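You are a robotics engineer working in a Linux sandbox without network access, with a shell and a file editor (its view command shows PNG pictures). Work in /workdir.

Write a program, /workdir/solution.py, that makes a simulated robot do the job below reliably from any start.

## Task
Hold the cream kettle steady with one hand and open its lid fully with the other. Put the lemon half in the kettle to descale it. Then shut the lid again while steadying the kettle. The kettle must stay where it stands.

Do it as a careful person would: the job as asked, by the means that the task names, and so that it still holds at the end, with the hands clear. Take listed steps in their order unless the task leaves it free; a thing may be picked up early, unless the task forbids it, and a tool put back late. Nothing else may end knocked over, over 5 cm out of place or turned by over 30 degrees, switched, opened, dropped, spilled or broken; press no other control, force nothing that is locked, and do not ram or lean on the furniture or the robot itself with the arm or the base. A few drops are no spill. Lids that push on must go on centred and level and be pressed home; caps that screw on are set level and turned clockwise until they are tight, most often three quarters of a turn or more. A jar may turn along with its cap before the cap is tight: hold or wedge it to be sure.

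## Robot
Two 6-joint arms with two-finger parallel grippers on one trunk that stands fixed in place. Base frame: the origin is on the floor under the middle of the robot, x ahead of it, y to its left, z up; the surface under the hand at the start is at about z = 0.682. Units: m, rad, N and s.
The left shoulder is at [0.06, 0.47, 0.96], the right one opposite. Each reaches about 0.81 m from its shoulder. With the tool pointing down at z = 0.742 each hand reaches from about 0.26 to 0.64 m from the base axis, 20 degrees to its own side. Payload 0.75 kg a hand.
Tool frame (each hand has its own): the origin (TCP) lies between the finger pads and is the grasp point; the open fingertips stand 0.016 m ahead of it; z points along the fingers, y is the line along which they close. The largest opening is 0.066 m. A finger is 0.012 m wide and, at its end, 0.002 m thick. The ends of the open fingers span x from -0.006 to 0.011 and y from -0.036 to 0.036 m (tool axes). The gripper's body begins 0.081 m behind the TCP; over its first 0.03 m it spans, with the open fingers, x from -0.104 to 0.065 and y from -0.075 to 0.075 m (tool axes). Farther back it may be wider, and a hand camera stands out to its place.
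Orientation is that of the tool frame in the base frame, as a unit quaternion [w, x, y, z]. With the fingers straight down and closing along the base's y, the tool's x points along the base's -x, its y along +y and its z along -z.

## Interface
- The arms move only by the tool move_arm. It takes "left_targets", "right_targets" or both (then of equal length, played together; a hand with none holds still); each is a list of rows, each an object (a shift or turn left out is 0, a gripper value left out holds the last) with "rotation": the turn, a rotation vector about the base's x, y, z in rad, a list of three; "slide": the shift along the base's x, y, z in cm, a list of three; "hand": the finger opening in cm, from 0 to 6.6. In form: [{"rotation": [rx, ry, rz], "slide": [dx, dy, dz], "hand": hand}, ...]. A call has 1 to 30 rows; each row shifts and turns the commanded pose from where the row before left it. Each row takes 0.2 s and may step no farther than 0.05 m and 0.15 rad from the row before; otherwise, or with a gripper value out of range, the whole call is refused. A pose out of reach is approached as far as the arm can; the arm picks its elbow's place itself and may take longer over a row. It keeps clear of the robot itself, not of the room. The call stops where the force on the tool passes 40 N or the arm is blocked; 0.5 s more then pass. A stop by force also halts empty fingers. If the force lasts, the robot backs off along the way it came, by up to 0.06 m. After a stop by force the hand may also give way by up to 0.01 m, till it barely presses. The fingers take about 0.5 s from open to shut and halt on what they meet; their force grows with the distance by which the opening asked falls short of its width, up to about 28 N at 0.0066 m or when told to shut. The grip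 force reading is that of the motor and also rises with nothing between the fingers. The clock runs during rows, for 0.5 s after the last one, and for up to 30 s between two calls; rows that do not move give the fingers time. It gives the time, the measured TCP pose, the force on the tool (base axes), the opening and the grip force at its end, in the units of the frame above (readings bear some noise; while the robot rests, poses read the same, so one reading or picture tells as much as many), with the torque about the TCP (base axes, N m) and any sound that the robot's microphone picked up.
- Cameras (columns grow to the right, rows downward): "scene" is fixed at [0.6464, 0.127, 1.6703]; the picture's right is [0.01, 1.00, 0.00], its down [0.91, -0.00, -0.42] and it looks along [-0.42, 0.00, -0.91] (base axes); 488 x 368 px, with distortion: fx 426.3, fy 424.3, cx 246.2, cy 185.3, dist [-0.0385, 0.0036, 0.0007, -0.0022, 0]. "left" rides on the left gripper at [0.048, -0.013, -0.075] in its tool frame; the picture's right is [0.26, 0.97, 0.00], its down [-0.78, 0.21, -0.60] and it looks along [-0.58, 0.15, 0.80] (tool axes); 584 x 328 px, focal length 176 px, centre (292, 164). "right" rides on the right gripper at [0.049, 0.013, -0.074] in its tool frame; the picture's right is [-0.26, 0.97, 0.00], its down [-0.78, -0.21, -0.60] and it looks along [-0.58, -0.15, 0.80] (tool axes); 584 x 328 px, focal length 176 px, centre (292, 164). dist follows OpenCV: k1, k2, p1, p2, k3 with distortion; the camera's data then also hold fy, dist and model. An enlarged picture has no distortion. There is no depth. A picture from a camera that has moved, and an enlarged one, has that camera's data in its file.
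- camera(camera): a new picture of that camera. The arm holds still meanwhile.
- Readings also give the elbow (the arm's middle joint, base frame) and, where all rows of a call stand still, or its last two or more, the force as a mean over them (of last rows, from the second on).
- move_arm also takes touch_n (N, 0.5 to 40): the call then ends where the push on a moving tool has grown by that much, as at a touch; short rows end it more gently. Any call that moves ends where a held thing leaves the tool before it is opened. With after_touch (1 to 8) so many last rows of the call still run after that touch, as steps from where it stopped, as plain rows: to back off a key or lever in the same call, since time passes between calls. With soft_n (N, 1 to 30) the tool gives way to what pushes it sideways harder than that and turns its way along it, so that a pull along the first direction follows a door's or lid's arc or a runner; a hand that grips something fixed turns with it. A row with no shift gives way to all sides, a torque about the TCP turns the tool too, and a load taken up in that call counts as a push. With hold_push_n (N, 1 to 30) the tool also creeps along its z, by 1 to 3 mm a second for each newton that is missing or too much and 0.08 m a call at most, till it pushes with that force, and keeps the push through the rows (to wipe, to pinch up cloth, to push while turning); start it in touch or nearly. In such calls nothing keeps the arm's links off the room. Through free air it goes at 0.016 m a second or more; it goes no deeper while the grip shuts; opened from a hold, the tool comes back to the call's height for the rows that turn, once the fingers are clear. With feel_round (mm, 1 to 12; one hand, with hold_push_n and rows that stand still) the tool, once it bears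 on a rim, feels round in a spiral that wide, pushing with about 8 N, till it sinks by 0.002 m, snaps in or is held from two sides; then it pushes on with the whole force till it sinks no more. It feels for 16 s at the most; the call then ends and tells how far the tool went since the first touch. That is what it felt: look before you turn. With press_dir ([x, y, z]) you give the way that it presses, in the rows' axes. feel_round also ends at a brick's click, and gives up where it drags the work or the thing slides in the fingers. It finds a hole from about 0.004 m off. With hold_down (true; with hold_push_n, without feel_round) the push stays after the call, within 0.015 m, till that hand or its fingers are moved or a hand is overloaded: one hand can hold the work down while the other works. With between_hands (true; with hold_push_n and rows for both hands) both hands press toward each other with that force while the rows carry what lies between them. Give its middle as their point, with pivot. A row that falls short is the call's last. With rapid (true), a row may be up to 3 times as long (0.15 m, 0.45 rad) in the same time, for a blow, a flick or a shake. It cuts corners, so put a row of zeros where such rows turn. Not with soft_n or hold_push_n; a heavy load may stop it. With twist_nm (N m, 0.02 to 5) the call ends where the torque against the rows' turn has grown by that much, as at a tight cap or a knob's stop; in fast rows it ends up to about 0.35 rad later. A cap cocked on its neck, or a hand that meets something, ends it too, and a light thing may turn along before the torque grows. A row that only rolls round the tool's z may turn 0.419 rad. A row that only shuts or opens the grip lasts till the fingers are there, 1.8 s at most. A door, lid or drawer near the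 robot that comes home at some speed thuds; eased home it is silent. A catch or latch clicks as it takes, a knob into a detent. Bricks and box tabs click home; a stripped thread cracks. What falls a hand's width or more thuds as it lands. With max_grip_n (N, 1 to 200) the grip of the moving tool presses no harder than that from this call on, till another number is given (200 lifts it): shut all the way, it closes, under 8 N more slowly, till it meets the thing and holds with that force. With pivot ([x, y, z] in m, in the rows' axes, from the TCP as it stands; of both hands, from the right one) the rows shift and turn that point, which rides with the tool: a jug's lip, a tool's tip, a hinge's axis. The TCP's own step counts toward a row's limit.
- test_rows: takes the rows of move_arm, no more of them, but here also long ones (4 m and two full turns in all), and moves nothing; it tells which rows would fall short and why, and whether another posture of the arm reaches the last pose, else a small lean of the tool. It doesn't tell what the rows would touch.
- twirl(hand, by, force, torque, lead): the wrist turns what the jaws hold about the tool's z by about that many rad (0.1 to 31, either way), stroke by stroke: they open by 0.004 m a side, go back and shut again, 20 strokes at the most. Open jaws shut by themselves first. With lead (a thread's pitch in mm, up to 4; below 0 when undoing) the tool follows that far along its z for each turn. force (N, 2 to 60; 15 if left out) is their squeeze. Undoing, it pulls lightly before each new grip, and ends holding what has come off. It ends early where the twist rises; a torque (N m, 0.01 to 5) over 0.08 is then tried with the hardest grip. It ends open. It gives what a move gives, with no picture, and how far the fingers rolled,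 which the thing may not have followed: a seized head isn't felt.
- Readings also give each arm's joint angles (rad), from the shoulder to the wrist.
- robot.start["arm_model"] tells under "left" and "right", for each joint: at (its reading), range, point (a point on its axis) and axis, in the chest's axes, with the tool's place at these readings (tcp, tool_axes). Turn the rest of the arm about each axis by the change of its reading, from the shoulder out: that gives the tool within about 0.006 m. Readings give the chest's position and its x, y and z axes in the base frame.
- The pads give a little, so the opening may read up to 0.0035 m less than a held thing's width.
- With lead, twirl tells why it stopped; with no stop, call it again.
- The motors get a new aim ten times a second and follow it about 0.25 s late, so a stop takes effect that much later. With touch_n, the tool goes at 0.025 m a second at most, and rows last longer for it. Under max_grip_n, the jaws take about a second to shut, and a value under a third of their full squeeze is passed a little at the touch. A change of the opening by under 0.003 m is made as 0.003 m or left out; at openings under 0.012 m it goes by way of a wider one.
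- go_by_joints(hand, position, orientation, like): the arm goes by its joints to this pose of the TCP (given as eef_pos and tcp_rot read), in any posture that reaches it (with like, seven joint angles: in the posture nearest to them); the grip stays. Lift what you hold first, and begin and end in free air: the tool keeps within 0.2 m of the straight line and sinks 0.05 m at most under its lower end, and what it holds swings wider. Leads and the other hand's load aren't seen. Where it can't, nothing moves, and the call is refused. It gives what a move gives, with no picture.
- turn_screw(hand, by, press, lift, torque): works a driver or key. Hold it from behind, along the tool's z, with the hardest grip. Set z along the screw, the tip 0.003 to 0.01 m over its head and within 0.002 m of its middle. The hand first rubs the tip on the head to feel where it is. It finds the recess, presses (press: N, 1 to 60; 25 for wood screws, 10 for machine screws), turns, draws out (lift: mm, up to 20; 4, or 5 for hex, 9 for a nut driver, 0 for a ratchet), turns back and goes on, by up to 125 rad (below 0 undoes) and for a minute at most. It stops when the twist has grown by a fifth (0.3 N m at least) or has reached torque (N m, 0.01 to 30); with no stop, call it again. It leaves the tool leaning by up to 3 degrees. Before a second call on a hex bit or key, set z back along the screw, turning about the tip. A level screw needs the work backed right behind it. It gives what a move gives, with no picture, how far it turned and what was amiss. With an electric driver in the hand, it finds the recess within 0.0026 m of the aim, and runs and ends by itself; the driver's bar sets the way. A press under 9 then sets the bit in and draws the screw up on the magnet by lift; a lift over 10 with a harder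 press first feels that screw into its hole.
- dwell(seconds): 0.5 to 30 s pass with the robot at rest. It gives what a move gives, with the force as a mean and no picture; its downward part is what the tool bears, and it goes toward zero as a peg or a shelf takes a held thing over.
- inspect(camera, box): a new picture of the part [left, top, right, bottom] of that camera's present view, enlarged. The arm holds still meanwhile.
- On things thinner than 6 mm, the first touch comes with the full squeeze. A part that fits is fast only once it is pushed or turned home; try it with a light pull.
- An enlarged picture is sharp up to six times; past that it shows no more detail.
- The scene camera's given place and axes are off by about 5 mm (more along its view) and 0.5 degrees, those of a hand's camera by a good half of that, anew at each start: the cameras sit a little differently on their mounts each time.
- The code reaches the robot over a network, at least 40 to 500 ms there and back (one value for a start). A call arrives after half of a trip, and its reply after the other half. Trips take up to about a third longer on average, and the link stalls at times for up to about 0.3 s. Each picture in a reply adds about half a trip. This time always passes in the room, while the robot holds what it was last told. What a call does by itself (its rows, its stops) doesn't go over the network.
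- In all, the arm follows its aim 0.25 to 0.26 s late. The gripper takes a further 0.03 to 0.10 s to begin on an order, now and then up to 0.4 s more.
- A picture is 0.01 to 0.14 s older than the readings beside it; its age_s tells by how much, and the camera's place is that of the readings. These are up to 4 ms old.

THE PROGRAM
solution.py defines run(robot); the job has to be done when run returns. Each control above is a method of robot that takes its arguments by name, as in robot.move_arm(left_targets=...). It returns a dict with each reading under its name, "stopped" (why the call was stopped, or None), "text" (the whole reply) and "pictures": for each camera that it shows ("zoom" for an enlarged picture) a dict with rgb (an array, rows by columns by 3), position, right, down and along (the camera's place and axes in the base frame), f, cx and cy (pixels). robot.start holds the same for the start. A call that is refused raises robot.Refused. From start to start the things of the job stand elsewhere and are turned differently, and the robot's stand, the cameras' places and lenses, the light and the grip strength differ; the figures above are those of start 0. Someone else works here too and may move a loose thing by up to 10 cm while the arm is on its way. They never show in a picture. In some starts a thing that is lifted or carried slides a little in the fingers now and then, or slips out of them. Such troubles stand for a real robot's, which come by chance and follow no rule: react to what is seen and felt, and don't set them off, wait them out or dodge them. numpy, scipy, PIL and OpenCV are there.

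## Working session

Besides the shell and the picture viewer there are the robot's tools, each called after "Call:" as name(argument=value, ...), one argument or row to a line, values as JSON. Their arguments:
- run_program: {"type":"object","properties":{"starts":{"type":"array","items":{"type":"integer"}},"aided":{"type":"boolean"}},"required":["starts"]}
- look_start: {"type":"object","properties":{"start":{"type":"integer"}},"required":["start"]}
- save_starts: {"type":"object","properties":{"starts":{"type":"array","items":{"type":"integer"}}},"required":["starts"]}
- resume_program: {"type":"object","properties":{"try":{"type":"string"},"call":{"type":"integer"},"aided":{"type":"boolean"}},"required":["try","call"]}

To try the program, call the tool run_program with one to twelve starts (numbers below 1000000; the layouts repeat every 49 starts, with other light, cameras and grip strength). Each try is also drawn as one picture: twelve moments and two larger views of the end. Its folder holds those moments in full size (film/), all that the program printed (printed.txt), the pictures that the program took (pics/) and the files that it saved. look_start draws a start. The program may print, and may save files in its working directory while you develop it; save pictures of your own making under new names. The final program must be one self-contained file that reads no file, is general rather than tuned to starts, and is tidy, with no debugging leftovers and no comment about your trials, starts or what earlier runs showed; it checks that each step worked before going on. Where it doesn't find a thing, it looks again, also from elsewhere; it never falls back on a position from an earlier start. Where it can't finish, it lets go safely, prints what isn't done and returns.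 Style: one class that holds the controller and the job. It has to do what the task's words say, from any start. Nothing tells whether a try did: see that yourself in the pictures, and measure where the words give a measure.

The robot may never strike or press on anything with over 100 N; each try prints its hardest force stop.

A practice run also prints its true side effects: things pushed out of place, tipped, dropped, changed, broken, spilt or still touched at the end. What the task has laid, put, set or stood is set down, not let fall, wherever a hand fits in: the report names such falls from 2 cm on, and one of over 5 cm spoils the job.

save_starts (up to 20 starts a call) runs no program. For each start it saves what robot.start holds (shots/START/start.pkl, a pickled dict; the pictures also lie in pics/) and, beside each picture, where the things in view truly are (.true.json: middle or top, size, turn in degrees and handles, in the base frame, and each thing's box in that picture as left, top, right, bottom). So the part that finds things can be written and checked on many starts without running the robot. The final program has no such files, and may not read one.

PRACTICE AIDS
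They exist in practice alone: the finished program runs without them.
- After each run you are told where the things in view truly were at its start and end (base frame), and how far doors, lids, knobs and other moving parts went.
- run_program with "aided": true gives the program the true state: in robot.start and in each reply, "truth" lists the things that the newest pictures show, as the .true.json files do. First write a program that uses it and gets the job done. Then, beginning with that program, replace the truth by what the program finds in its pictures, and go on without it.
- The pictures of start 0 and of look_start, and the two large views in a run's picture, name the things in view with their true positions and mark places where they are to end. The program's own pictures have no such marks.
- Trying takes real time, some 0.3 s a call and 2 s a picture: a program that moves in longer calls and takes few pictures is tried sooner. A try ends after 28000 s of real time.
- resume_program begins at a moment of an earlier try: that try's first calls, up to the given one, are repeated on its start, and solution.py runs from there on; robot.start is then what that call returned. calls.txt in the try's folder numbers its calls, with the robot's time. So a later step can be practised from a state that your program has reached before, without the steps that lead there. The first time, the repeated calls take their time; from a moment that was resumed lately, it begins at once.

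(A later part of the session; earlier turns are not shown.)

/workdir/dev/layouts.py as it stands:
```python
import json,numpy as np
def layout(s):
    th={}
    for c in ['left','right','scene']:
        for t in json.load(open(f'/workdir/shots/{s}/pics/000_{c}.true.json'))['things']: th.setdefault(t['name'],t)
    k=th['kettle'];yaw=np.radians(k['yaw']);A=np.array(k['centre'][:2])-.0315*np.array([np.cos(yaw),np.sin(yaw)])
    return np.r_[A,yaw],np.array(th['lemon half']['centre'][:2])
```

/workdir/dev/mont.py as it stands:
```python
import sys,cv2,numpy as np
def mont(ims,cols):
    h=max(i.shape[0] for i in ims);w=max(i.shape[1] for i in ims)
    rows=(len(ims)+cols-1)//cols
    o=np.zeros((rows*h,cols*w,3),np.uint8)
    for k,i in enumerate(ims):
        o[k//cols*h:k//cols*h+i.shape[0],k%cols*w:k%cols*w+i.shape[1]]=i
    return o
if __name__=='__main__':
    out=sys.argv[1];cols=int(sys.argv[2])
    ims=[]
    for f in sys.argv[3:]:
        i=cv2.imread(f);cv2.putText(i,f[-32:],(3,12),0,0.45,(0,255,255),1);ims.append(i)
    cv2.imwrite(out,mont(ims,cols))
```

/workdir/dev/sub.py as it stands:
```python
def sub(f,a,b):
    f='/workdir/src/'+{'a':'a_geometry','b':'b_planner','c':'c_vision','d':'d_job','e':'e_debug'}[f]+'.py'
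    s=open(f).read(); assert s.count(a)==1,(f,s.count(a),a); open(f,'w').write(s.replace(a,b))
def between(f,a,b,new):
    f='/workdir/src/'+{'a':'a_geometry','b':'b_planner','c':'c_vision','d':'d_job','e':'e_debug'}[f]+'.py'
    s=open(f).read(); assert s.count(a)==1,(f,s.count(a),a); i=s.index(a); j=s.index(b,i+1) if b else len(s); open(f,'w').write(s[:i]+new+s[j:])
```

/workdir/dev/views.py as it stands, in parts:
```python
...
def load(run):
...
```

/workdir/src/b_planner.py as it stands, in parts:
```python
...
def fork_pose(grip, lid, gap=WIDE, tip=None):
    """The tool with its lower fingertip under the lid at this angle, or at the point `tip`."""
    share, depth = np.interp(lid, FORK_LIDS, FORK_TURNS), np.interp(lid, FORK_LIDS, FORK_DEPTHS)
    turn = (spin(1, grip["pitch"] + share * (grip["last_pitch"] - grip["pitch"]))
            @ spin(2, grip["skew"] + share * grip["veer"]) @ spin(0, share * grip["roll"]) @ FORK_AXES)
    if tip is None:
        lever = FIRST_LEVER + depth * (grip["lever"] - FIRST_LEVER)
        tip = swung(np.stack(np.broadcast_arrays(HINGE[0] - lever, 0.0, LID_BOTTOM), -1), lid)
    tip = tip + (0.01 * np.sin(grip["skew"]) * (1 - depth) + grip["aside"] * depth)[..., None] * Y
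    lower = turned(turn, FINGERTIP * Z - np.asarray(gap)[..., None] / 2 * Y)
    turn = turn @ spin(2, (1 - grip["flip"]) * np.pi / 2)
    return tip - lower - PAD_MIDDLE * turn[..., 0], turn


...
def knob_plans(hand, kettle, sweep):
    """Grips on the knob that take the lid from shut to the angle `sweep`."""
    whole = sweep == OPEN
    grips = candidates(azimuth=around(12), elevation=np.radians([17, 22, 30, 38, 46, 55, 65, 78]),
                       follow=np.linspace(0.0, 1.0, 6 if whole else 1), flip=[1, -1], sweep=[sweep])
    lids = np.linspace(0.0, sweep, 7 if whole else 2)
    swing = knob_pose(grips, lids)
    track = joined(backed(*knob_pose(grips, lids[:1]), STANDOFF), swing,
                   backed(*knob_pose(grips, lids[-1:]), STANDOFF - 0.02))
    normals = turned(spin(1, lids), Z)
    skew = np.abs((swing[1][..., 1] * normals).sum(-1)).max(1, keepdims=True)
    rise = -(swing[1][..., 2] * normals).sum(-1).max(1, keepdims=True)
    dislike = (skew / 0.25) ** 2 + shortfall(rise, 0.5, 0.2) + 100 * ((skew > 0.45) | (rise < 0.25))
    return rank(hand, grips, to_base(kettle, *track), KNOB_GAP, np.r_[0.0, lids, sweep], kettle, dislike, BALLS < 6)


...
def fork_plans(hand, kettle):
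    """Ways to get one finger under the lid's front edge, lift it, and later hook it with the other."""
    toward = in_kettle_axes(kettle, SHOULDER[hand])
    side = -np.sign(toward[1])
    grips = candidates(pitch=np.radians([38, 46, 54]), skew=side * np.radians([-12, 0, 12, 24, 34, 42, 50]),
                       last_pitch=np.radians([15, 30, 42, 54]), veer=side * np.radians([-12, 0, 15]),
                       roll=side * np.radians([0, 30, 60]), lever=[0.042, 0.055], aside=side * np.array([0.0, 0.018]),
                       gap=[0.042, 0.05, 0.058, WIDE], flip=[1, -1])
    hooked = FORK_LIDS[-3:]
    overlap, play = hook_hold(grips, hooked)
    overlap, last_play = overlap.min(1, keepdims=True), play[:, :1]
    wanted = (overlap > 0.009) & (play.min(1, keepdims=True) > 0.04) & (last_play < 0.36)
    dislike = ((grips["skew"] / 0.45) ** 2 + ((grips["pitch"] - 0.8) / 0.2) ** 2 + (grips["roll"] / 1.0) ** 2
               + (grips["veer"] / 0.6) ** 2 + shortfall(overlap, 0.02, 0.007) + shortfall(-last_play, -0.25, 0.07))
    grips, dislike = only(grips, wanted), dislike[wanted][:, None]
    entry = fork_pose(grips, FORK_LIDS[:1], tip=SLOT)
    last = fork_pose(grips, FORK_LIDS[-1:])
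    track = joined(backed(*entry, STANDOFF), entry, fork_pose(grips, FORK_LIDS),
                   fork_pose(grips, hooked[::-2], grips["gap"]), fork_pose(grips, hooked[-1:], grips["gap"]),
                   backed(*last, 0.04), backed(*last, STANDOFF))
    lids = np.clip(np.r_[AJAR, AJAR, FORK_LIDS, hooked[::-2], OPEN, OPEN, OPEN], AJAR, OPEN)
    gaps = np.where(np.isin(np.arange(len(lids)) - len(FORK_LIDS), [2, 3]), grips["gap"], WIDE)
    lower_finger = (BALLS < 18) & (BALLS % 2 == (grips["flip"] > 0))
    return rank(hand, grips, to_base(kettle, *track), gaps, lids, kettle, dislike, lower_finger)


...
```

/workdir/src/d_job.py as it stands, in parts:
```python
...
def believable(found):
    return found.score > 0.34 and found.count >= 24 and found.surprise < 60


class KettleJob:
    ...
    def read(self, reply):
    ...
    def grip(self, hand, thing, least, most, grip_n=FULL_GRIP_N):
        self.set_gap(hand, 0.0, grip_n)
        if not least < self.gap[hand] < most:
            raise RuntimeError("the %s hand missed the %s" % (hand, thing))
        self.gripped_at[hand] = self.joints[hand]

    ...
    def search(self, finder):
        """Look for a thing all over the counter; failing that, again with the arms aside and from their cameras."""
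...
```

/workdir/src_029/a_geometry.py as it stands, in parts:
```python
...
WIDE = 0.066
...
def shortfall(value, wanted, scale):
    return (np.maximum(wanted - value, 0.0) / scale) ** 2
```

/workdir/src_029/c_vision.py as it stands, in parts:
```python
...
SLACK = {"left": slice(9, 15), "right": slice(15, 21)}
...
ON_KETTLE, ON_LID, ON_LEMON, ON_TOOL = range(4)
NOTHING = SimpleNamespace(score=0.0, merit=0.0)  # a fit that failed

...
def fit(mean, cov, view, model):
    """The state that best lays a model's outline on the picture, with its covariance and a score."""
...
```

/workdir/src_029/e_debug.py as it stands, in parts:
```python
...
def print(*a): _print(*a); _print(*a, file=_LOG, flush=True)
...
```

```bash
cd /workdir/dev && cat plans.py; cat off.py; cat > /tmp/e.py <<'EOF'
from sub import *
sub('b','''lever=[0.042, 0.055], aside=side * np.array([0.0, 0.018]),
                       gap=[0.042, 0.05, 0.058, WIDE], flip=[1, -1])''','''lever=[0.042, 0.055], gap=[0.042, 0.05, 0.058, WIDE],
                       flip=[1, -1])''')
sub('b','''    tip = tip + (0.01 * np.sin(grip["skew"]) * (1 - depth) + grip["aside"] * depth)[..., None] * Y
''','''    tip = tip + (0.01 * np.sin(grip["skew"]) * (1 - depth))[..., None] * Y
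''')
sub('b','''    dislike = (skew / 0.25) ** 2 + shortfall(rise, 0.5, 0.2) + 100 * ((skew > 0.45) | (rise < 0.25))
''','''    dislike = ((skew / 0.25) ** 2 + shortfall(rise, 0.5, 0.2) + 100 * ((skew > 0.45) | (rise < 0.25))
               + ((1 - grips["follow"]) * sweep) ** 2)
''')
EOF
python plans.py > /tmp/plans_before.txt 2>&1; PYTHONPATH=. python /tmp/e.py; python plans.py > /tmp/plans_after.txt 2>&1; cut -c1-250 /tmp/plans_after.txt | head -60
```

```text
from off import *
def g(p):
    if p is None: return '-'
    d=np.linalg.norm(forward(p.hand,p.joints)[3]-SHOULDER[p.hand],axis=1).max()
    return p.hand[0].upper()+'%.1f['%p.cost+','.join(f'{np.degrees(v):.0f}' if k in('azimuth','elevation','pitch','skew','last_pitch','veer','roll') else f'{v*1000:.0f}' if k in('lever','aside','gap','height','ahead','shy') else f'{v:g}' for k,v in p.grip.items() if k!='sweep')+']%.0f'%(d*1000)
L=sorted(range(49),key=lambda s:layout(s)[0][2]) if len(sys.argv)<2 else map(int,sys.argv[1:])
for s in L:
    k,l=layout(s);t=time.time();P=plan_lid(k);t=time.time()-t;o=f'{s} {np.degrees(k[2]):.0f} '
    if P: o+=f'{P.cost:.1f} H {g(P.hold)} K {g(P.knob)} F {g(P.fork)}'
    print(o.replace('inf','-'),flush=True)
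import sys,pickle,json,time;sys.path.insert(0,'/workdir/dev')
from layouts import layout
from mont import mont
exec(''.join(open(f'/workdir/src/{n}.py').read() for n in('a_geometry','b_planner','c_vision')))
np.set_printoptions(precision=3,suppress=True,linewidth=200)
def jn(st,h):
    q=np.delete(np.array(st[h+'_joint angles']),2);q[[0,3,5]]*=-SIDE[h];return q
def mkview(cam,pic,st):
    J={h:jn(st,h) for h in HANDS};G={h:st[h+'_finger_gap'] for h in HANDS}
    def obstacles(state):
        b=[arm_balls(h,J[h]+state[SLACK[h]],G[h])[:18 if h==cam else None] for h in HANDS]
        return np.vstack(b),np.concatenate([BALL_RADII[:len(x)] for x in b])
    return SimpleNamespace(camera=cam,picture=pic,joints=J.get(cam),gap=G.get(cam),obstacles=obstacles)
def draw(state,view,models,txt='',scale=1):
    im=(255*(view.picture['rgb'][:,:,::-1]/255.)**.7).astype(np.uint8).copy()
    if scale!=1: im=cv2.resize(im,None,fx=scale,fy=scale,interpolation=cv2.INTER_CUBIC)
    for m in models:
        o,sp,n=visible_outline(state,view,m)
        for u,k in zip(sp*scale,n):
            cv2.circle(im,(int(u[0]*16-8),int(u[1]*16-8)),12,(0,0,255),-1,shift=4)
    cv2.putText(im,txt,(3,im.shape[0]-6),0,.45,(0,255,255));return im
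def fresh(): return np.zeros(39),np.diag(STATE_SPREAD**2)
21 -163 1.5 H R1.4[16,30,12,1,0,-3]499 K L0.1[276,30,1,1]417 F -
18 -155 1.2 H R1.2[16,53,12,1,0,-3]481 K L0.0[264,65,1,1]513 F -
22 -154 1.0 H R1.0[16,60,24,1,0,-3]477 K L0.1[228,55,1,1]492 F -
0 -147 1.0 H R0.9[16,53,24,1,0,-3]469 K L0.1[216,46,1,-1]510 F -
15 -124 1.0 H R0.9[16,22,12,1,0,-3]412 K L0.1[228,46,1,1]514 F -
37 -97 2.1 H R1.5[16,345,12,1,0,-3]506 K L0.6[264,22,1,1]492 F -
40 -97 1.6 H R0.9[16,352,12,1,0,-3]415 K L0.7[264,22,1,1]519 F -
19 -95 10.4 H R0.9[16,0,12,1,0,-3]419 K L0.5[204,38,0,1]518 F L5.1[38,12,42,15,30,55,50,-1]550
29 -93 6.7 H R0.9[16,338,12,1,0,-3]419 K L5.8[252,17,1,1]567 F -
34 -90 2.9 H R2.2[16,330,12,1,0,-3]526 K L0.6[252,22,1,1]470 F -
6 -89 2.7 H R2.0[16,330,12,1,0,-3]519 K L0.6[252,22,1,1]463 F -
26 -88 1.6 H R0.9[16,338,12,1,0,-3]433 K L0.7[252,22,1,1]516 F -
9 -77 11.4 H R3.8[16,308,12,1,0,-3]541 K L0.1[192,55,0,1]497 F L3.5[46,12,54,15,30,55,42,-1]499
42 -76 5.1 H R1.4[19,330,24,1,0,-3]510 K L3.7[252,17,1,1]550 F -
31 -67 8.6 H R1.0[16,315,24,1,0,-3]478 K L0.1[192,78,0,1]503 F L3.6[38,-12,42,0,0,55,50,-1]478
4 -53 9.3 H R2.0[16,278,12,1,0,-3]521 K L0.0[192,78,0,1]454 F L3.2[38,24,54,15,30,55,42,1]438
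27 -48 14.7 H R7.4[16,285,12,1,0,6]553 K L0.0[192,78,0,1]487 F L3.3[38,24,54,15,30,55,42,1]476
28 -44 8.1 H R0.9[16,292,24,1,0,-3]469 K L0.0[180,65,0,1]461 F L3.1[38,-24,54,-15,-30,55,42,-1]530
47 -39 9.4 H R2.5[6,285,12,1,0,-3]533 K L0.0[180,78,0,1]506 F L2.8[38,-24,54,-15,-30,55,42,-1]524
17 -29 10.6 H R2.9[19,262,12,1,0,-3]531 K L0.0[168,78,0,1]508 F L3.6[38,12,42,-0,-0,55,50,1]472
2 -18 13.0 H R1.2[252]519 K L0.1[156,55,0,1]506 F L4.5[46,-34,15,-15,-60,55,50,-1]515
25 -13 13.1 H R1.1[252]516 K L0.1[168,65,0,1]470 F L4.9[46,-42,30,-15,-60,55,42,-1]462
44 -10 9.0 H R6.3[8,262,0,1,0,6]543 K L2.7[108,17,1,1]537 F -
20 -5 18.8 H L2.4[8,90,24,-1,0,-3]517 K R3.8[264,22,0,1]548 F R8.6[38,34,15,0,60,55,58,-1]563
14 -4 2.9 H R2.0[19,262,12,1,0,-3]514 K L0.9[96,22,1,1]526 F -
35 -4 13.9 H R1.5[252]524 K L0.1[144,55,0,1]497 F L5.6[54,-12,54,-15,-30,55,42,-1]534
33 -2 13.0 H R5.4[8,262,0,1,0,6]534 K L0.1[156,46,0,1]497 F L3.4[38,-12,54,-15,-30,55,42,1]530
11 1 10.4 H L1.6[8,82,36,-1,0,-3]516 K R0.5[264,30,0,1]519 F R4.2[38,24,30,0,30,55,58,1]537
1 3 11.3 H L2.3[8,90,24,-1,0,-3]510 K R0.7[264,30,0,1]526 F R4.3[38,24,30,0,30,55,58,1]534
39 5 12.4 H L1.2[6,75,12,1,0,-3]475 K R1.5[264,30,0,1]540 F R5.7[38,24,15,15,60,55,58,1]540
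13 7 10.3 H L2.1[8,82,36,-1,0,-3]530 K R0.3[204,38,0,1]503 F R3.9[38,12,42,15,30,55,50,-1]529
32 15 14.9 H L1.3[6,75,12,1,0,-3]489 K R1.6[204,38,0,1]543 F R8.0[38,24,30,0,30,55,58,1]555
3 16 22.5 H L2.5[8,90,24,-1,0,-3]520 K R3.9[240,30,0,1]562 F R12.1[46,34,15,15,60,55,50,-1]576
8 22 9.7 H L0.9[8,45,48,1,0,-3]490 K R0.3[192,38,0,1]520 F R4.4[38,0,30,15,30,55,58,1]534
45 22 10.2 H L1.2[6,75,12,1,0,-3]473 K R0.2[192,46,0,1]518 F R4.9[46,12,42,15,30,55,50,1]538
46 25 8.9 H L1.0[8,60,36,1,0,-3]461 K R0.1[204,65,0,1]509 F R3.8[38,0,54,15,30,55,50,-1]524
23 75 12.8 H L0.9[10,0,48,1,0,-3]389 K R0.5[192,38,0,1]526 F R7.4[46,-12,15,-15,-60,55,58,1]540
16 80 20.0 H L1.0[16,15,36,1,0,-3]486 K R3.1[132,30,0,1]543 F R11.9[46,-34,15,-0,-60,55,58,1]555
5 84 10.0 H L1.0[16,0,36,1,0,-3]478 K R0.1[168,46,0,1]512 F R5.0[46,-12,42,-15,-30,55,50,1]530
30 97 9.9 H L1.0[16,352,36,1,0,-3]300 K R0.1[168,46,0,1]507 F R4.9[38,-0,42,-15,-30,55,58,-1]534
10 98 10.8 H L1.0[16,352,36,1,0,-3]307 K R0.5[168,38,0,1]526 F R5.4[38,-0,30,-15,-30,55,58,-1]540
43 98 14.2 H L1.0[16,0,36,1,0,-3]414 K R1.9[108,30,0,1]544 F R7.3[38,-12,30,-15,-30,55,58,-1]560
38 101 16.8 H L1.0[16,352,36,1,0,-3]395 K R3.0[108,30,0,1]556 F R8.9[38,-12,30,-15,-30,55,58,-1]573
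41 106 8.0 H L0.9[16,82,12,1,0,-3]423 K R0.2[144,46,0,1]519 F R2.9[38,-12,42,-15,-30,55,50,-1]526
48 139 10.5 H R9.8[8,90,12,1,0,6]567 K L0.4[300,55,0.8,-1]506 F -
36 152 5.2 H R4.7[6,75,12,1,0,-3]553 K L0.1[276,38,1,-1]517 F -
7 173 1.3 H R1.2[22,90,24,1,0,-3]474 K L0.1[264,30,1,1]439 F -
24 173 1.1 H R1.0[22,90,24,1,0,-3]445 K L0.1[276,30,1,1]418 F -
12 178 1.6 H R0.9[16,75,12,1,0,-3]439 K L0.6[288,30,1,1]529 F -
```

```bash
cd /workdir/dev && cat views.py; ls ../runs/031_start31/*.pkl; cd ..; cat runs/02[3-9]*/log.txt runs/031*/log.txt | grep -E " see [0-9]+ (left|right) .* lw" | awk '{sc=$5; n=substr($6,2)+0; b=(n<60)?"<60":(n<100)?"<100":(n<160)?"<160":">=160"; k=int(sc*50)/50; c[b" "k]++} END{for(x in c) print x,c[x]}' | sort | awk '$2<0.42' | tr '\n' ';'; echo; cat runs/02[3-9]*/log.txt runs/031*/log.txt | grep -E " see .*BAD" | cut -c1-60 | head -40
```

```text
import sys,glob;sys.path.insert(0,'/workdir/dev')
from off import *
def upgrade(m,c):
    if len(m)==39: return m,c
    idx=[0,1,2,3,4,5]+([8] if len(m)==37 else [])+list(range(9,39))
    M=np.zeros(39);C=np.eye(39)*1e-8;M[idx]=m;C[np.ix_(idx,idx)]=c;return M,C
def load(run):
    out=[]
    for v in pickle.load(open(f'/workdir/runs/{run}/views.pkl','rb')):
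        pic=dict(v['picture']);pic['rgb']=cv2.imdecode(pic['rgb'],1)
        J,G,cam,car=v['joints'],v['gaps'],v['camera'],v['carrier']
        def obstacles(state,J=J,G=G,cam=cam,car=car):
            b=[arm_balls(h,J[h]+state[SLACK[h]],G[h])[:18 if h==cam else None] for h in HANDS]
            r=[BALL_RADII[:len(x)] for x in b]
            if car: b.append([forward(car,J[car]+state[SLACK[car]])[0]]);r.append([.03])
            return np.vstack(b),np.concatenate(r)
        m,c=upgrade(v['mean'],v['cov'])
        out.append(SimpleNamespace(n=v['n'],run=run,camera=cam,picture=pic,joints=J.get(cam),gap=G.get(cam),obstacles=obstacles,mean=m,cov=c,truth=v['truth'],J=J,G=G,carrier=car,zoom=cam=='scene' and 'dist' not in pic))
    return out
../runs/031_start31/rec.pkl
../runs/031_start31/views.pkl
<100 0.2 1;<100 0.22 1;<100 0.28 1;<100 0.3 1;<100 0.32 2;<100 0.34 3;<100 0.36 4;<100 0.38 11;<100 0.4 10;<160 0.3 3;<160 0.32 7;<160 0.34 9;<160 0.36 13;<160 0.38 22;<160 0.4 16;<60 0.28 1;<60 0.3 1;<60 0.32 2;<60 0.34 2;<60 0.36 3;<60 0.4 3;>=160 0.3 2;>=160 0.32 7;>=160 0.34 7;>=160 0.36 11;>=160 0.38 25;>=160 0.4 29;
    6  see 4 left 0.33 n56 s1 BAD K [0.436 0.078 0.036] lid 
    7  see 4 left 0.22 n56 s0 BAD K [0.528 0.021 3.114] lid 
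  112   see 18 right 0.00 n64 s0 BAD K [0.538 0.016 3.115] l
  253    see 39 left 0.30 n103 s8 BAD lw0.35 K [0.54  0.017 
    6  see 4 left 0.12 n56 s1 BAD K [0.43  0.126 4.118] lid 
  269   see 41 left 0.33 n124 s12 BAD lw0.22 K [0.433 0.116 
    6  see 4 left 0.07 n56 s0 BAD K [ 0.477 -0.036  4.613] l
    6  see 4 left 0.23 n56 s3 BAD K [0.439 0.15  2.662] lid 
    6  see 4 left 0.16 n56 s1 BAD K [0.432 0.101 4.599] lid 
   10  see 5 right 0.26 n56 s4 BAD K [0.432 0.101 4.599] lid
  107   see 17 right 0.01 n61 s6 BAD K [0.431 0.102 4.592] l
   80  see 14 scene 0.82 n19 s0 BAD K [0.387 0.139 6.124] li
  108   see 19 right 0.00 n63 s0 BAD K [0.387 0.138 6.125] l
   87   see 18 right 0.00 n61 s0 BAD K [0.464 0.143 2.444] l
    7  see 4 left 0.13 n56 s0 BAD K [0.474 0.01  1.49 ] lid 
  149   see 26 right 0.21 n110 s1 BAD K [0.478 0.011 1.497] 
  149   see 26 right 0.25 n63 s6 BAD K [0.478 0.01  1.498] l
  161   see 30 right 0.21 n111 s0 BAD K [0.478 0.011 1.497] 
  161   see 30 right 0.28 n63 s6 BAD K [0.478 0.01  1.498] l
  174   see 34 right 0.21 n111 s0 BAD K [0.478 0.01  1.498] 
    5  see 4 left 0.27 n56 s5 BAD K [0.417 0.113 3.007] lid 
    6  see 4 left 0.30 n56 s7 BAD K [0.413 0.093 0.025] lid 
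  218    see 34 left 0.33 n199 s3 BAD lw0.16 K [0.422 0.099 
    6  see 4 left 0.27 n56 s7 BAD K [0.521 0.079 1.402] lid 
  248    see 38 right 0.30 n101 s3 BAD lw0.23 K [0.525 0.078
  248    see 38 right 0.31 n97 s3 BAD lw0.20 K [0.525 0.079 
    6  see 4 left 0.32 n56 s3 BAD K [ 0.433  0.147 -0.073] l
   69    see 14 right 0.32 n71 s1 BAD lw0.28 K [0.441 0.147 
  110   see 20 right 0.01 n63 s13 BAD K [0.439 0.149 6.137] 
   64    see 14 right 0.29 n71 s2 BAD lw0.20 K [0.48  0.133 
   66    see 15 right 0.29 n57 s2 BAD lw0.32 K [0.477 0.13  
   66    see 15 right 0.33 n69 s3 BAD lw0.34 K [0.479 0.13  
  140    see 23 right 0.34 n155 s7 BAD lw0.24 K [0.483 0.13 
  140    see 23 right 0.33 n154 s2 BAD lw0.23 K [0.483 0.128
  213   see 33 right 0.00 n63 s0 BAD K [0.487 0.128 6.096] l
  344    see 53 right 0.31 n101 s17 BAD lw0.26 K [0.49  0.12
  376    see 57 right 0.33 n150 s8 BAD lw0.25 K [0.49 0.13 6
    7  see 4 left 0.23 n56 s2 BAD K [0.464 0.2   5.433] lid 
    6  see 4 left 0.26 n56 s2 BAD K [0.435 0.119 0.257] lid 
    6  see 4 left 0.20 n56 s4 BAD K [0.534 0.118 6.203] lid 
```

```bash
cd /workdir/dev && cat > t_null.py <<'EOF'
from views import *
import re
rng=np.random.default_rng(0); S=[]
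for run in ('031_start31','031_start9','031_start22','031_start30','031_start39','031_start34'):
    log=open(f'/workdir/runs/{run}/log.txt').read()
    for v in load(run):
        if v.camera=='scene' or not re.search(r'see %d \w+ \S+ n\d+ s\d+ \w+ lw'%v.n,log): continue
        cov=v.cov.copy(); i=np.arange(39)[SLACK[v.camera]]; cov[i,i]+=(np.array([0.002, 0.003, 0.003, 0.005, 0.005, 0.005])*4.1)**2; cov[[0,1,2],[0,1,2]]+=np.array([.005,.005,.05])**2
        for k in range(2):
            m=v.mean.copy(); a=rng.uniform(0,7); d=rng.uniform(.04,.1); m[:2]+=d*np.array([np.cos(a),np.sin(a)])
            f=fit(m,cov,v,kettle_outline)
            if f.score: S.append((f.score,f.count,f.surprise,d,np.linalg.norm(f.mean[:2]-v.mean[:2])))
S=np.array(S); print(len(S)); 
for lo,hi in((0,60),(60,100),(100,160),(160,999)):
    s=S[(S[:,1]>=lo)&(S[:,1]<hi)&(S[:,2]<60)]; print(lo,hi,len(s),np.percentile(s[:,0],[50,90,97,100]) if len(s) else '')
print(S[np.argsort(-S[:,0])[:12]])
EOF
time python t_null.py
```

```text
177
0 60 19 [0.253 0.538 0.607 0.623]
60 100 33 [0.218 0.402 0.521 0.551]
100 160 57 [0.179 0.454 0.531 0.566]
160 999 66 [0.188 0.419 0.452 0.513]
[[  0.623  57.     25.37    0.044   0.026]
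 [  0.593  57.     23.888   0.048   0.033]
 [  0.566 156.     31.243   0.065   0.045]
 [  0.551  95.     18.801   0.044   0.032]
 [  0.54  147.     34.9     0.047   0.028]
 [  0.527 157.     19.184   0.04    0.027]
 [  0.524  58.     28.769   0.052   0.036]
 [  0.52   91.     18.657   0.051   0.038]
 [  0.519  79.     38.047   0.045   0.023]
 [  0.513 191.     14.904   0.04    0.019]
 [  0.509  59.     34.322   0.041   0.02 ]
 [  0.493 110.     29.331   0.066   0.041]]
real	0m47.535s
user	0m47.527s
sys	0m1.689s
```

```bash
cd /workdir/dev && sed -i 's/d=rng.uniform(.04,.1)/d=rng.uniform(.09,.14)/' t_null.py && python t_null.py
```

```text
168
0 60 19 [0.228 0.29  0.388 0.478]
60 100 29 [0.145 0.217 0.267 0.354]
100 160 64 [0.157 0.221 0.245 0.328]
160 999 56 [0.155 0.211 0.3   0.456]
[[  0.478  56.     33.588   0.108   0.113]
 [  0.456 164.     52.485   0.093   0.073]
 [  0.354  87.     17.496   0.093   0.084]
 [  0.328 157.      6.925   0.094   0.089]
 [  0.311  59.      3.766   0.094   0.097]
 [  0.308 199.     35.665   0.112   0.095]
 [  0.296 239.     46.37    0.091   0.069]
 [  0.285  24.      7.379   0.12    0.125]
 [  0.281  53.      4.104   0.114   0.116]
 [  0.281  53.      6.123   0.125   0.123]
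 [  0.28   16.     17.14    0.106   0.1  ]
 [  0.266  55.      6.163   0.114   0.113]]
```

```bash
cd /workdir/dev && cat > /tmp/e.py <<'EOF'
from sub import *
sub('d','''    return found.score > 0.34 and found.count >= 24 and found.surprise < 60
''','''    """The more of an outline a picture shows, the less it can match by chance."""
    return found.count >= 24 and found.score > 0.22 + 0.8 / np.sqrt(found.count) and found.surprise < 60
''')
sub('c','SimpleNamespace(score=0.0, merit=0.0)','SimpleNamespace(score=0.0, merit=0.0, count=0)')
EOF
PYTHONPATH=. python /tmp/e.py; cd ..; cat > dev/lemons.py <<'EOF'
import glob,re,sys
for f in sorted(glob.glob('runs/0[2-9]*_start*/log.txt')):
    if len(sys.argv)>1 and not any(a in f for a in sys.argv[1:]): continue
    L=open(f).read().splitlines(); print(f.split('/')[1])
    for i,l in enumerate(L):
        if '> pick_lemon' in l:
            o=''
            for m in L[i+1:]:
                if '> pick_lemon' in m or '> shut_lid' in m or '> recover' in m: break
                if ' plan ' in m: p=eval(m[m.index('{'):]); o+=' [%s %s az%d el%d%s]'%(m.split()[2][0],m.split()[3],p['azimuth'],p['elevation'],' roll%d'%p['roll'] if 'place' in p else ' h%d'%(p['height']*1e3) if 'height' in p else '')
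                if re.search(r'gap \w 0.0 ->',m): o+=' g%.1f/%.0f'%(1e3*float(m.split()[-2]),float(m.split()[-1]))
                if '!!' in m: o+=' LOST'+re.search(r'row \d+|$',m)[0][3:] if 'left the' in m else ' STOP'
                t=re.search(r'after (pick|shift|drop)_lemon.*L (\[.*)',m)
                if t: o+=' '+t[1][0]+t[2].replace(' ','').replace('0.','.').replace('tilt','t')
            print('  ',l.split()[0],o)
EOF
python dev/lemons.py 031
```

```text
031_start13
   101  [r 7.0 az180 el44 roll180] g47.3/9 p[.533,-.139,.695]t0 s[.459,-.146,.696]t152
   164  [r 0.5 az220 el75] g45.6/8 p[.469,-.133,.695]t173 [r 1.3 az210 el45 h12] d[.429,.049,.709]t167
031_start17
   114  [r 9.8 az180 el48 roll180] g48.6/7 p[.454,-.133,.695]t0 s[.412,-.13,.696]t154
   166  [r 0.4 az100 el85] g46.8/7 p[.416,-.125,.695]t169 [r 2.8 az240 el25 h12] d[.463,.142,.716]t114
031_start21
   83  [r 12.3 az195 el48 roll180] g48.2/8 p[.514,-.042,.695]t0 LOST 4 s[.407,.044,.695]t0
   118  [r 11.2 az270 el44 roll180] g46.8/8 p[.406,.044,.695]t0 s[.351,-.001,.695]t172
   164  [l 0.5 az100 el75] g46.1/8 p[.352,.0,.695]t178 [l 1.7 az240 el35 h12] d[.508,.15,.709]t180
031_start22
   94  [r 12.0 az195 el48 roll180] g48.2/8 p[.516,-.031,.695]t0 LOST 6 s[.508,-.033,.695]t0
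   126  [r 11.6 az195 el48 roll180] g47.7/7 p[.506,-.03,.696]t0 s[.372,-.025,.695]t172
   186  [l 0.8 az130 el75] g46.1/8 p[.365,-.005,.695]t167 [l 0.8 az230 el57 h0] d[.445,.166,.709]t167
031_start30
   76  [r 5.9 az270 el44 roll-180] g48.2/8 p[.341,-.104,.695]t0 s[.357,-.158,.696]t156
   123  [r 0.1 az290 el75] g46.9/7 p[.353,-.157,.695]t166 [r 1.1 az170 el45 h12] d[.348,.12,.716]t117
031_start31
   94  [r 10.2 az270 el44 roll-180] g48.5/8 p[.391,-.102,.695]t0 LOST 27 s[.386,-.056,.695]t0
   133  [r 10.1 az270 el44 roll-180] g45.7/8 p[.388,-.057,.695]t0 s[.366,-.1,.697]t147
   184  [l 4.2 az110 el57] g45.0/9 p[.376,-.091,.696]t167 [l 0.4 az180 el57 h0] d[.425,.142,.709]t180
031_start33
   102  [r 7.7 az285 el44 roll-180] p[.323,-.242,.695]t0
   124  [r 7.9 az285 el44 roll-180] g50.0/9 p[.323,-.242,.695]t0 s[.387,-.212,.696]t155
   169  [r 0.1 az260 el85] g46.1/8 p[.388,-.206,.695]t169 [r 0.7 az230 el57 h0] d[.447,.006,.709]t180
031_start34
   91  [r 9.3 az270 el44 roll-180] g48.5/9 p[.33,-.149,.695]t0 s[.361,-.049,.697]t149
   137  [l 2.2 az80 el57] g46.2/8 p[.359,-.042,.695]t177 [l 0.4 az180 el57 h0] d[.483,.234,.709]t180
031_start37
   103  [r 9.4 az270 el44 roll-180] g48.2/8 p[.41,-.131,.695]t0 LOST 15 s[.383,-.065,.695]t0
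   144  [r 8.8 az270 el44 roll-180] g47.9/9 p[.384,-.065,.695]t0 s[.353,-.028,.695]t168
   196  [l 0.6 az90 el65] g46.2/8 p[.354,-.028,.695]t167 [l 0.5 az190 el57 h0] d[.509,.177,.709]t180
031_start39
   89  [r 8.6 az270 el44 roll-180] g48.0/9 p[.374,.005,.695]t0 LOST 30 s[.407,-.05,.695]t0
   134  [r 7.9 az270 el48 roll-180] g48.0/10 p[.407,-.05,.695]t0 LOST 16 s[.431,-.049,.695]t0
   179  [r 8.3 az270 el48 roll-180] g47.6/9 p[.435,-.049,.696]t1 s[.448,-.092,.695]t171
   232  [r 0.5 az190 el65] g46.0/8 p[.474,-.092,.697]t146 [r 2.9 az220 el35 h12] d[.387,.138,.709]t180
031_start7
   222  [r 12.0 az270 el44 roll-180] p[.315,-.042,.695]t0
   242  [r 12.0 az270 el44 roll-180] g45.1/8 p[.318,-.044,.695]t0 LOST 4 s[.315,-.05,.695]t0
   274  [r 12.0 az270 el44 roll-180] g45.2/7 p[.318,-.052,.695]t0 LOST 4 s[.316,-.057,.695]t0
   308  [r 12.0 az270 el44 roll-180] g45.8/8 p[.319,-.059,.695]t0 LOST 15 s[.356,-.071,.695]t0
   345  [r 11.8 az270 el48 roll-180] g48.0/8 p[.356,-.07,.695]t0 LOST 16 s[.36,-.07,.695]t0
   378  [r 11.8 az270 el48 roll-180] g46.0/9 p[.36,-.071,.695]t0 LOST 30 s[.375,-.06,.695]t0
   415  [r 11.8 az270 el48 roll-180] g48.2/7 p[.373,-.06,.695]t0 s[.402,-.105,.696]t150
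   463  [r 0.7 az330 el85] g44.9/8 p[.41,-.099,.695]t168 [r 4.9 az100 el25 h12] d[.419,.123,.709]t180
031_start9
   104  [r 9.4 az270 el44 roll-180] g47.6/8 p[.446,-.123,.695]t0 s[.355,-.043,.697]t148
   151  [l 0.9 az100 el65] g46.4/8 p[.353,-.039,.695]t167 [l 0.6 az200 el57 h0] d[.54,.174,.709]t180
```

```bash
cd /workdir/runs/031_start39 && python -c "
import cv2,numpy as np
a=[cv2.imread('v%02d.jpg'%k) for k in (4,5,6)]
a[2]=cv2.resize(a[2],(435,328))
cv2.imwrite('/tmp/m.png',np.hstack(a))"; head -9 log.txt | cut -c1-100
```

```text
    0  see 1 left 0.57 n56 s3 ok K [0. 0. 0.] lid 0.0 L [0. 0. 0. 0. 0.] [-0. -0.  0.  0. -0. -0.]
    0  see 2 right 0.61 n56 s1 ok K [0. 0. 0.] lid 0.0 L [0. 0. 0. 0. 0.] [ 0. -0. -0. -0.  0. -0.]
    0  see 3 scene 0.60 n279 s2 ok lw0.62 K [0.386 0.143 0.078] lid 0.0 L [0. 0. 0. 0. 0.] 
    5  see 4 left 0.54 n56 s1 ok K [0.386 0.143 0.078] lid 0.0 L [0. 0. 0. 0. 0.] [-0. -0. -0. -0. -
    8  see 5 right 0.68 n56 s9 ok K [0.386 0.143 0.078] lid 0.0 L [0. 0. 0. 0. 0.] [ 0.  0.  0. -0. 
    8  see 7 scene 0.60 n279 s1 ok lw0.61 K [0.386 0.143 0.078] lid 0.0 L [0. 0. 0. 0. 0.] 
    8  see 8 scene 0.59 n277 s2 ok lw0.60 K [0.387 0.142 0.084] lid 0.6 L [0. 0. 0. 0. 0.] 
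    8  > open_lid
    8   > hold_kettle[ WARN:0@0.010] global loadsave.cpp:275 findDecoder imread_('v06.jpg'): can't open/read file: check file path/integrity
Traceback (most recent call last):
  File "<string>", line 4, in <module>
    a[2]=cv2.resize(a[2],(435,328))
         ~~~~~~~~~~^^^^^^^^^^^^^^^^
cv2.error: OpenCV(4.12.0) /io/opencv/modules/imgproc/src/resize.cpp:4208: error: (-215:Assertion failed) !ssize.empty() in function 'resize'
```

View /tmp/m.png

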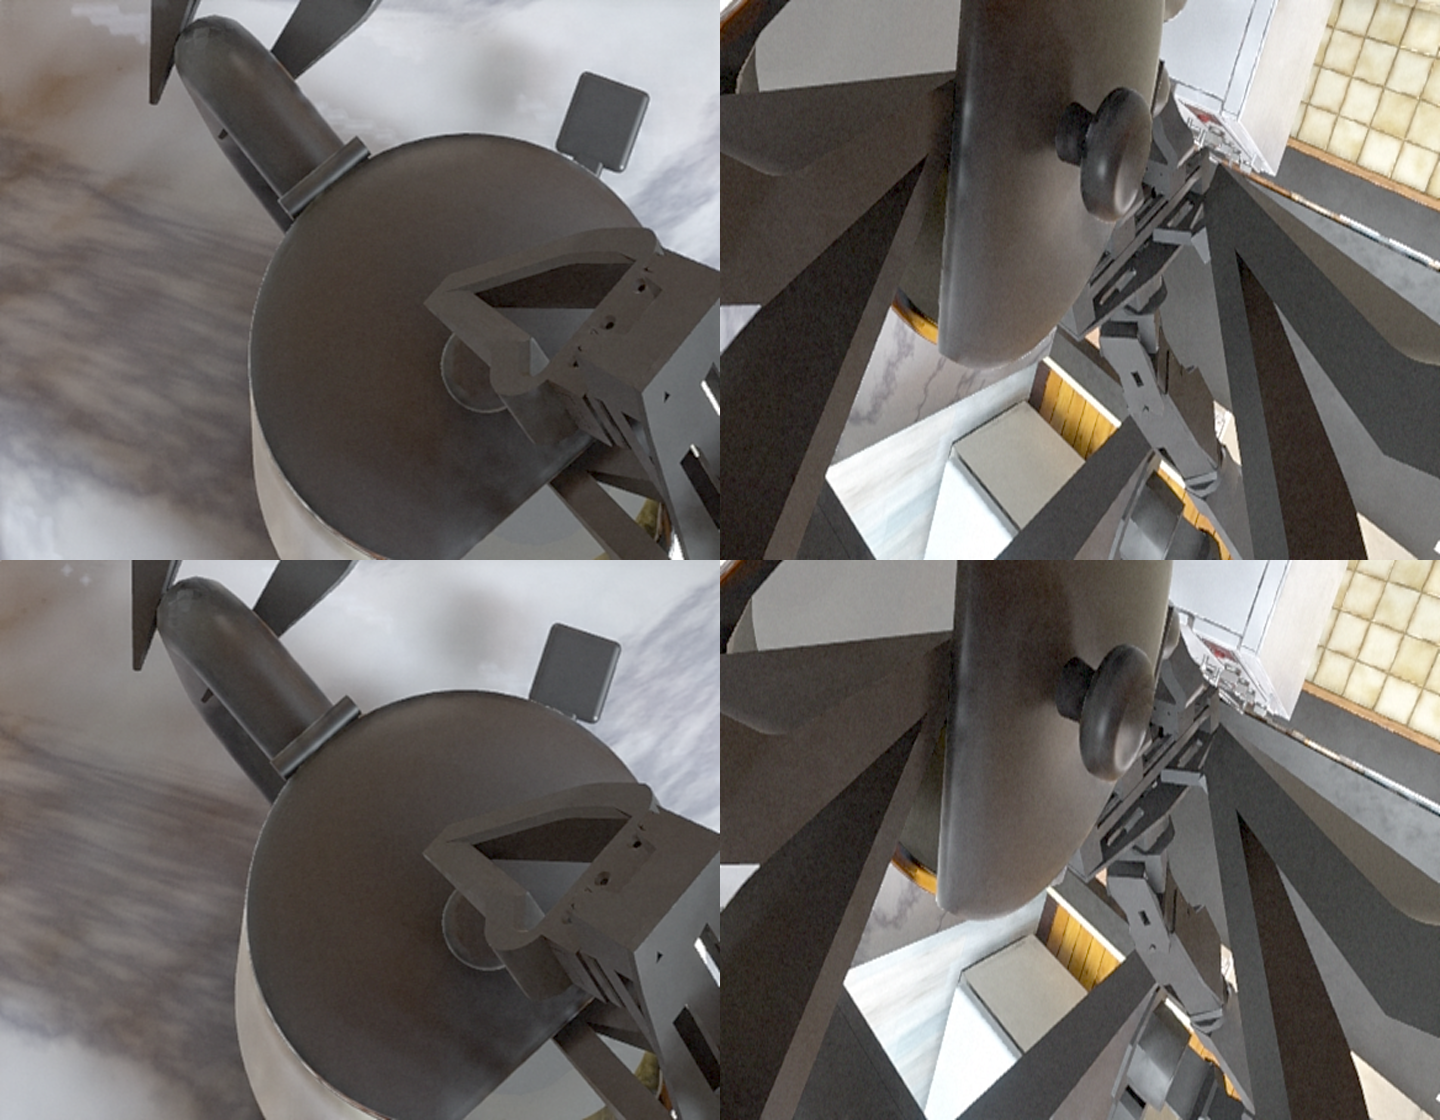

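```bash
cd /workdir/runs/031_start39 && python -c "
import cv2,numpy as np
a=[cv2.imread('v%02d.jpg'%k) for k in (4,5,7)]
a[2]=cv2.resize(a[2],(435,328))
cv2.imwrite('/tmp/m.png',np.hstack(a))"
```

```text
(no output)
```

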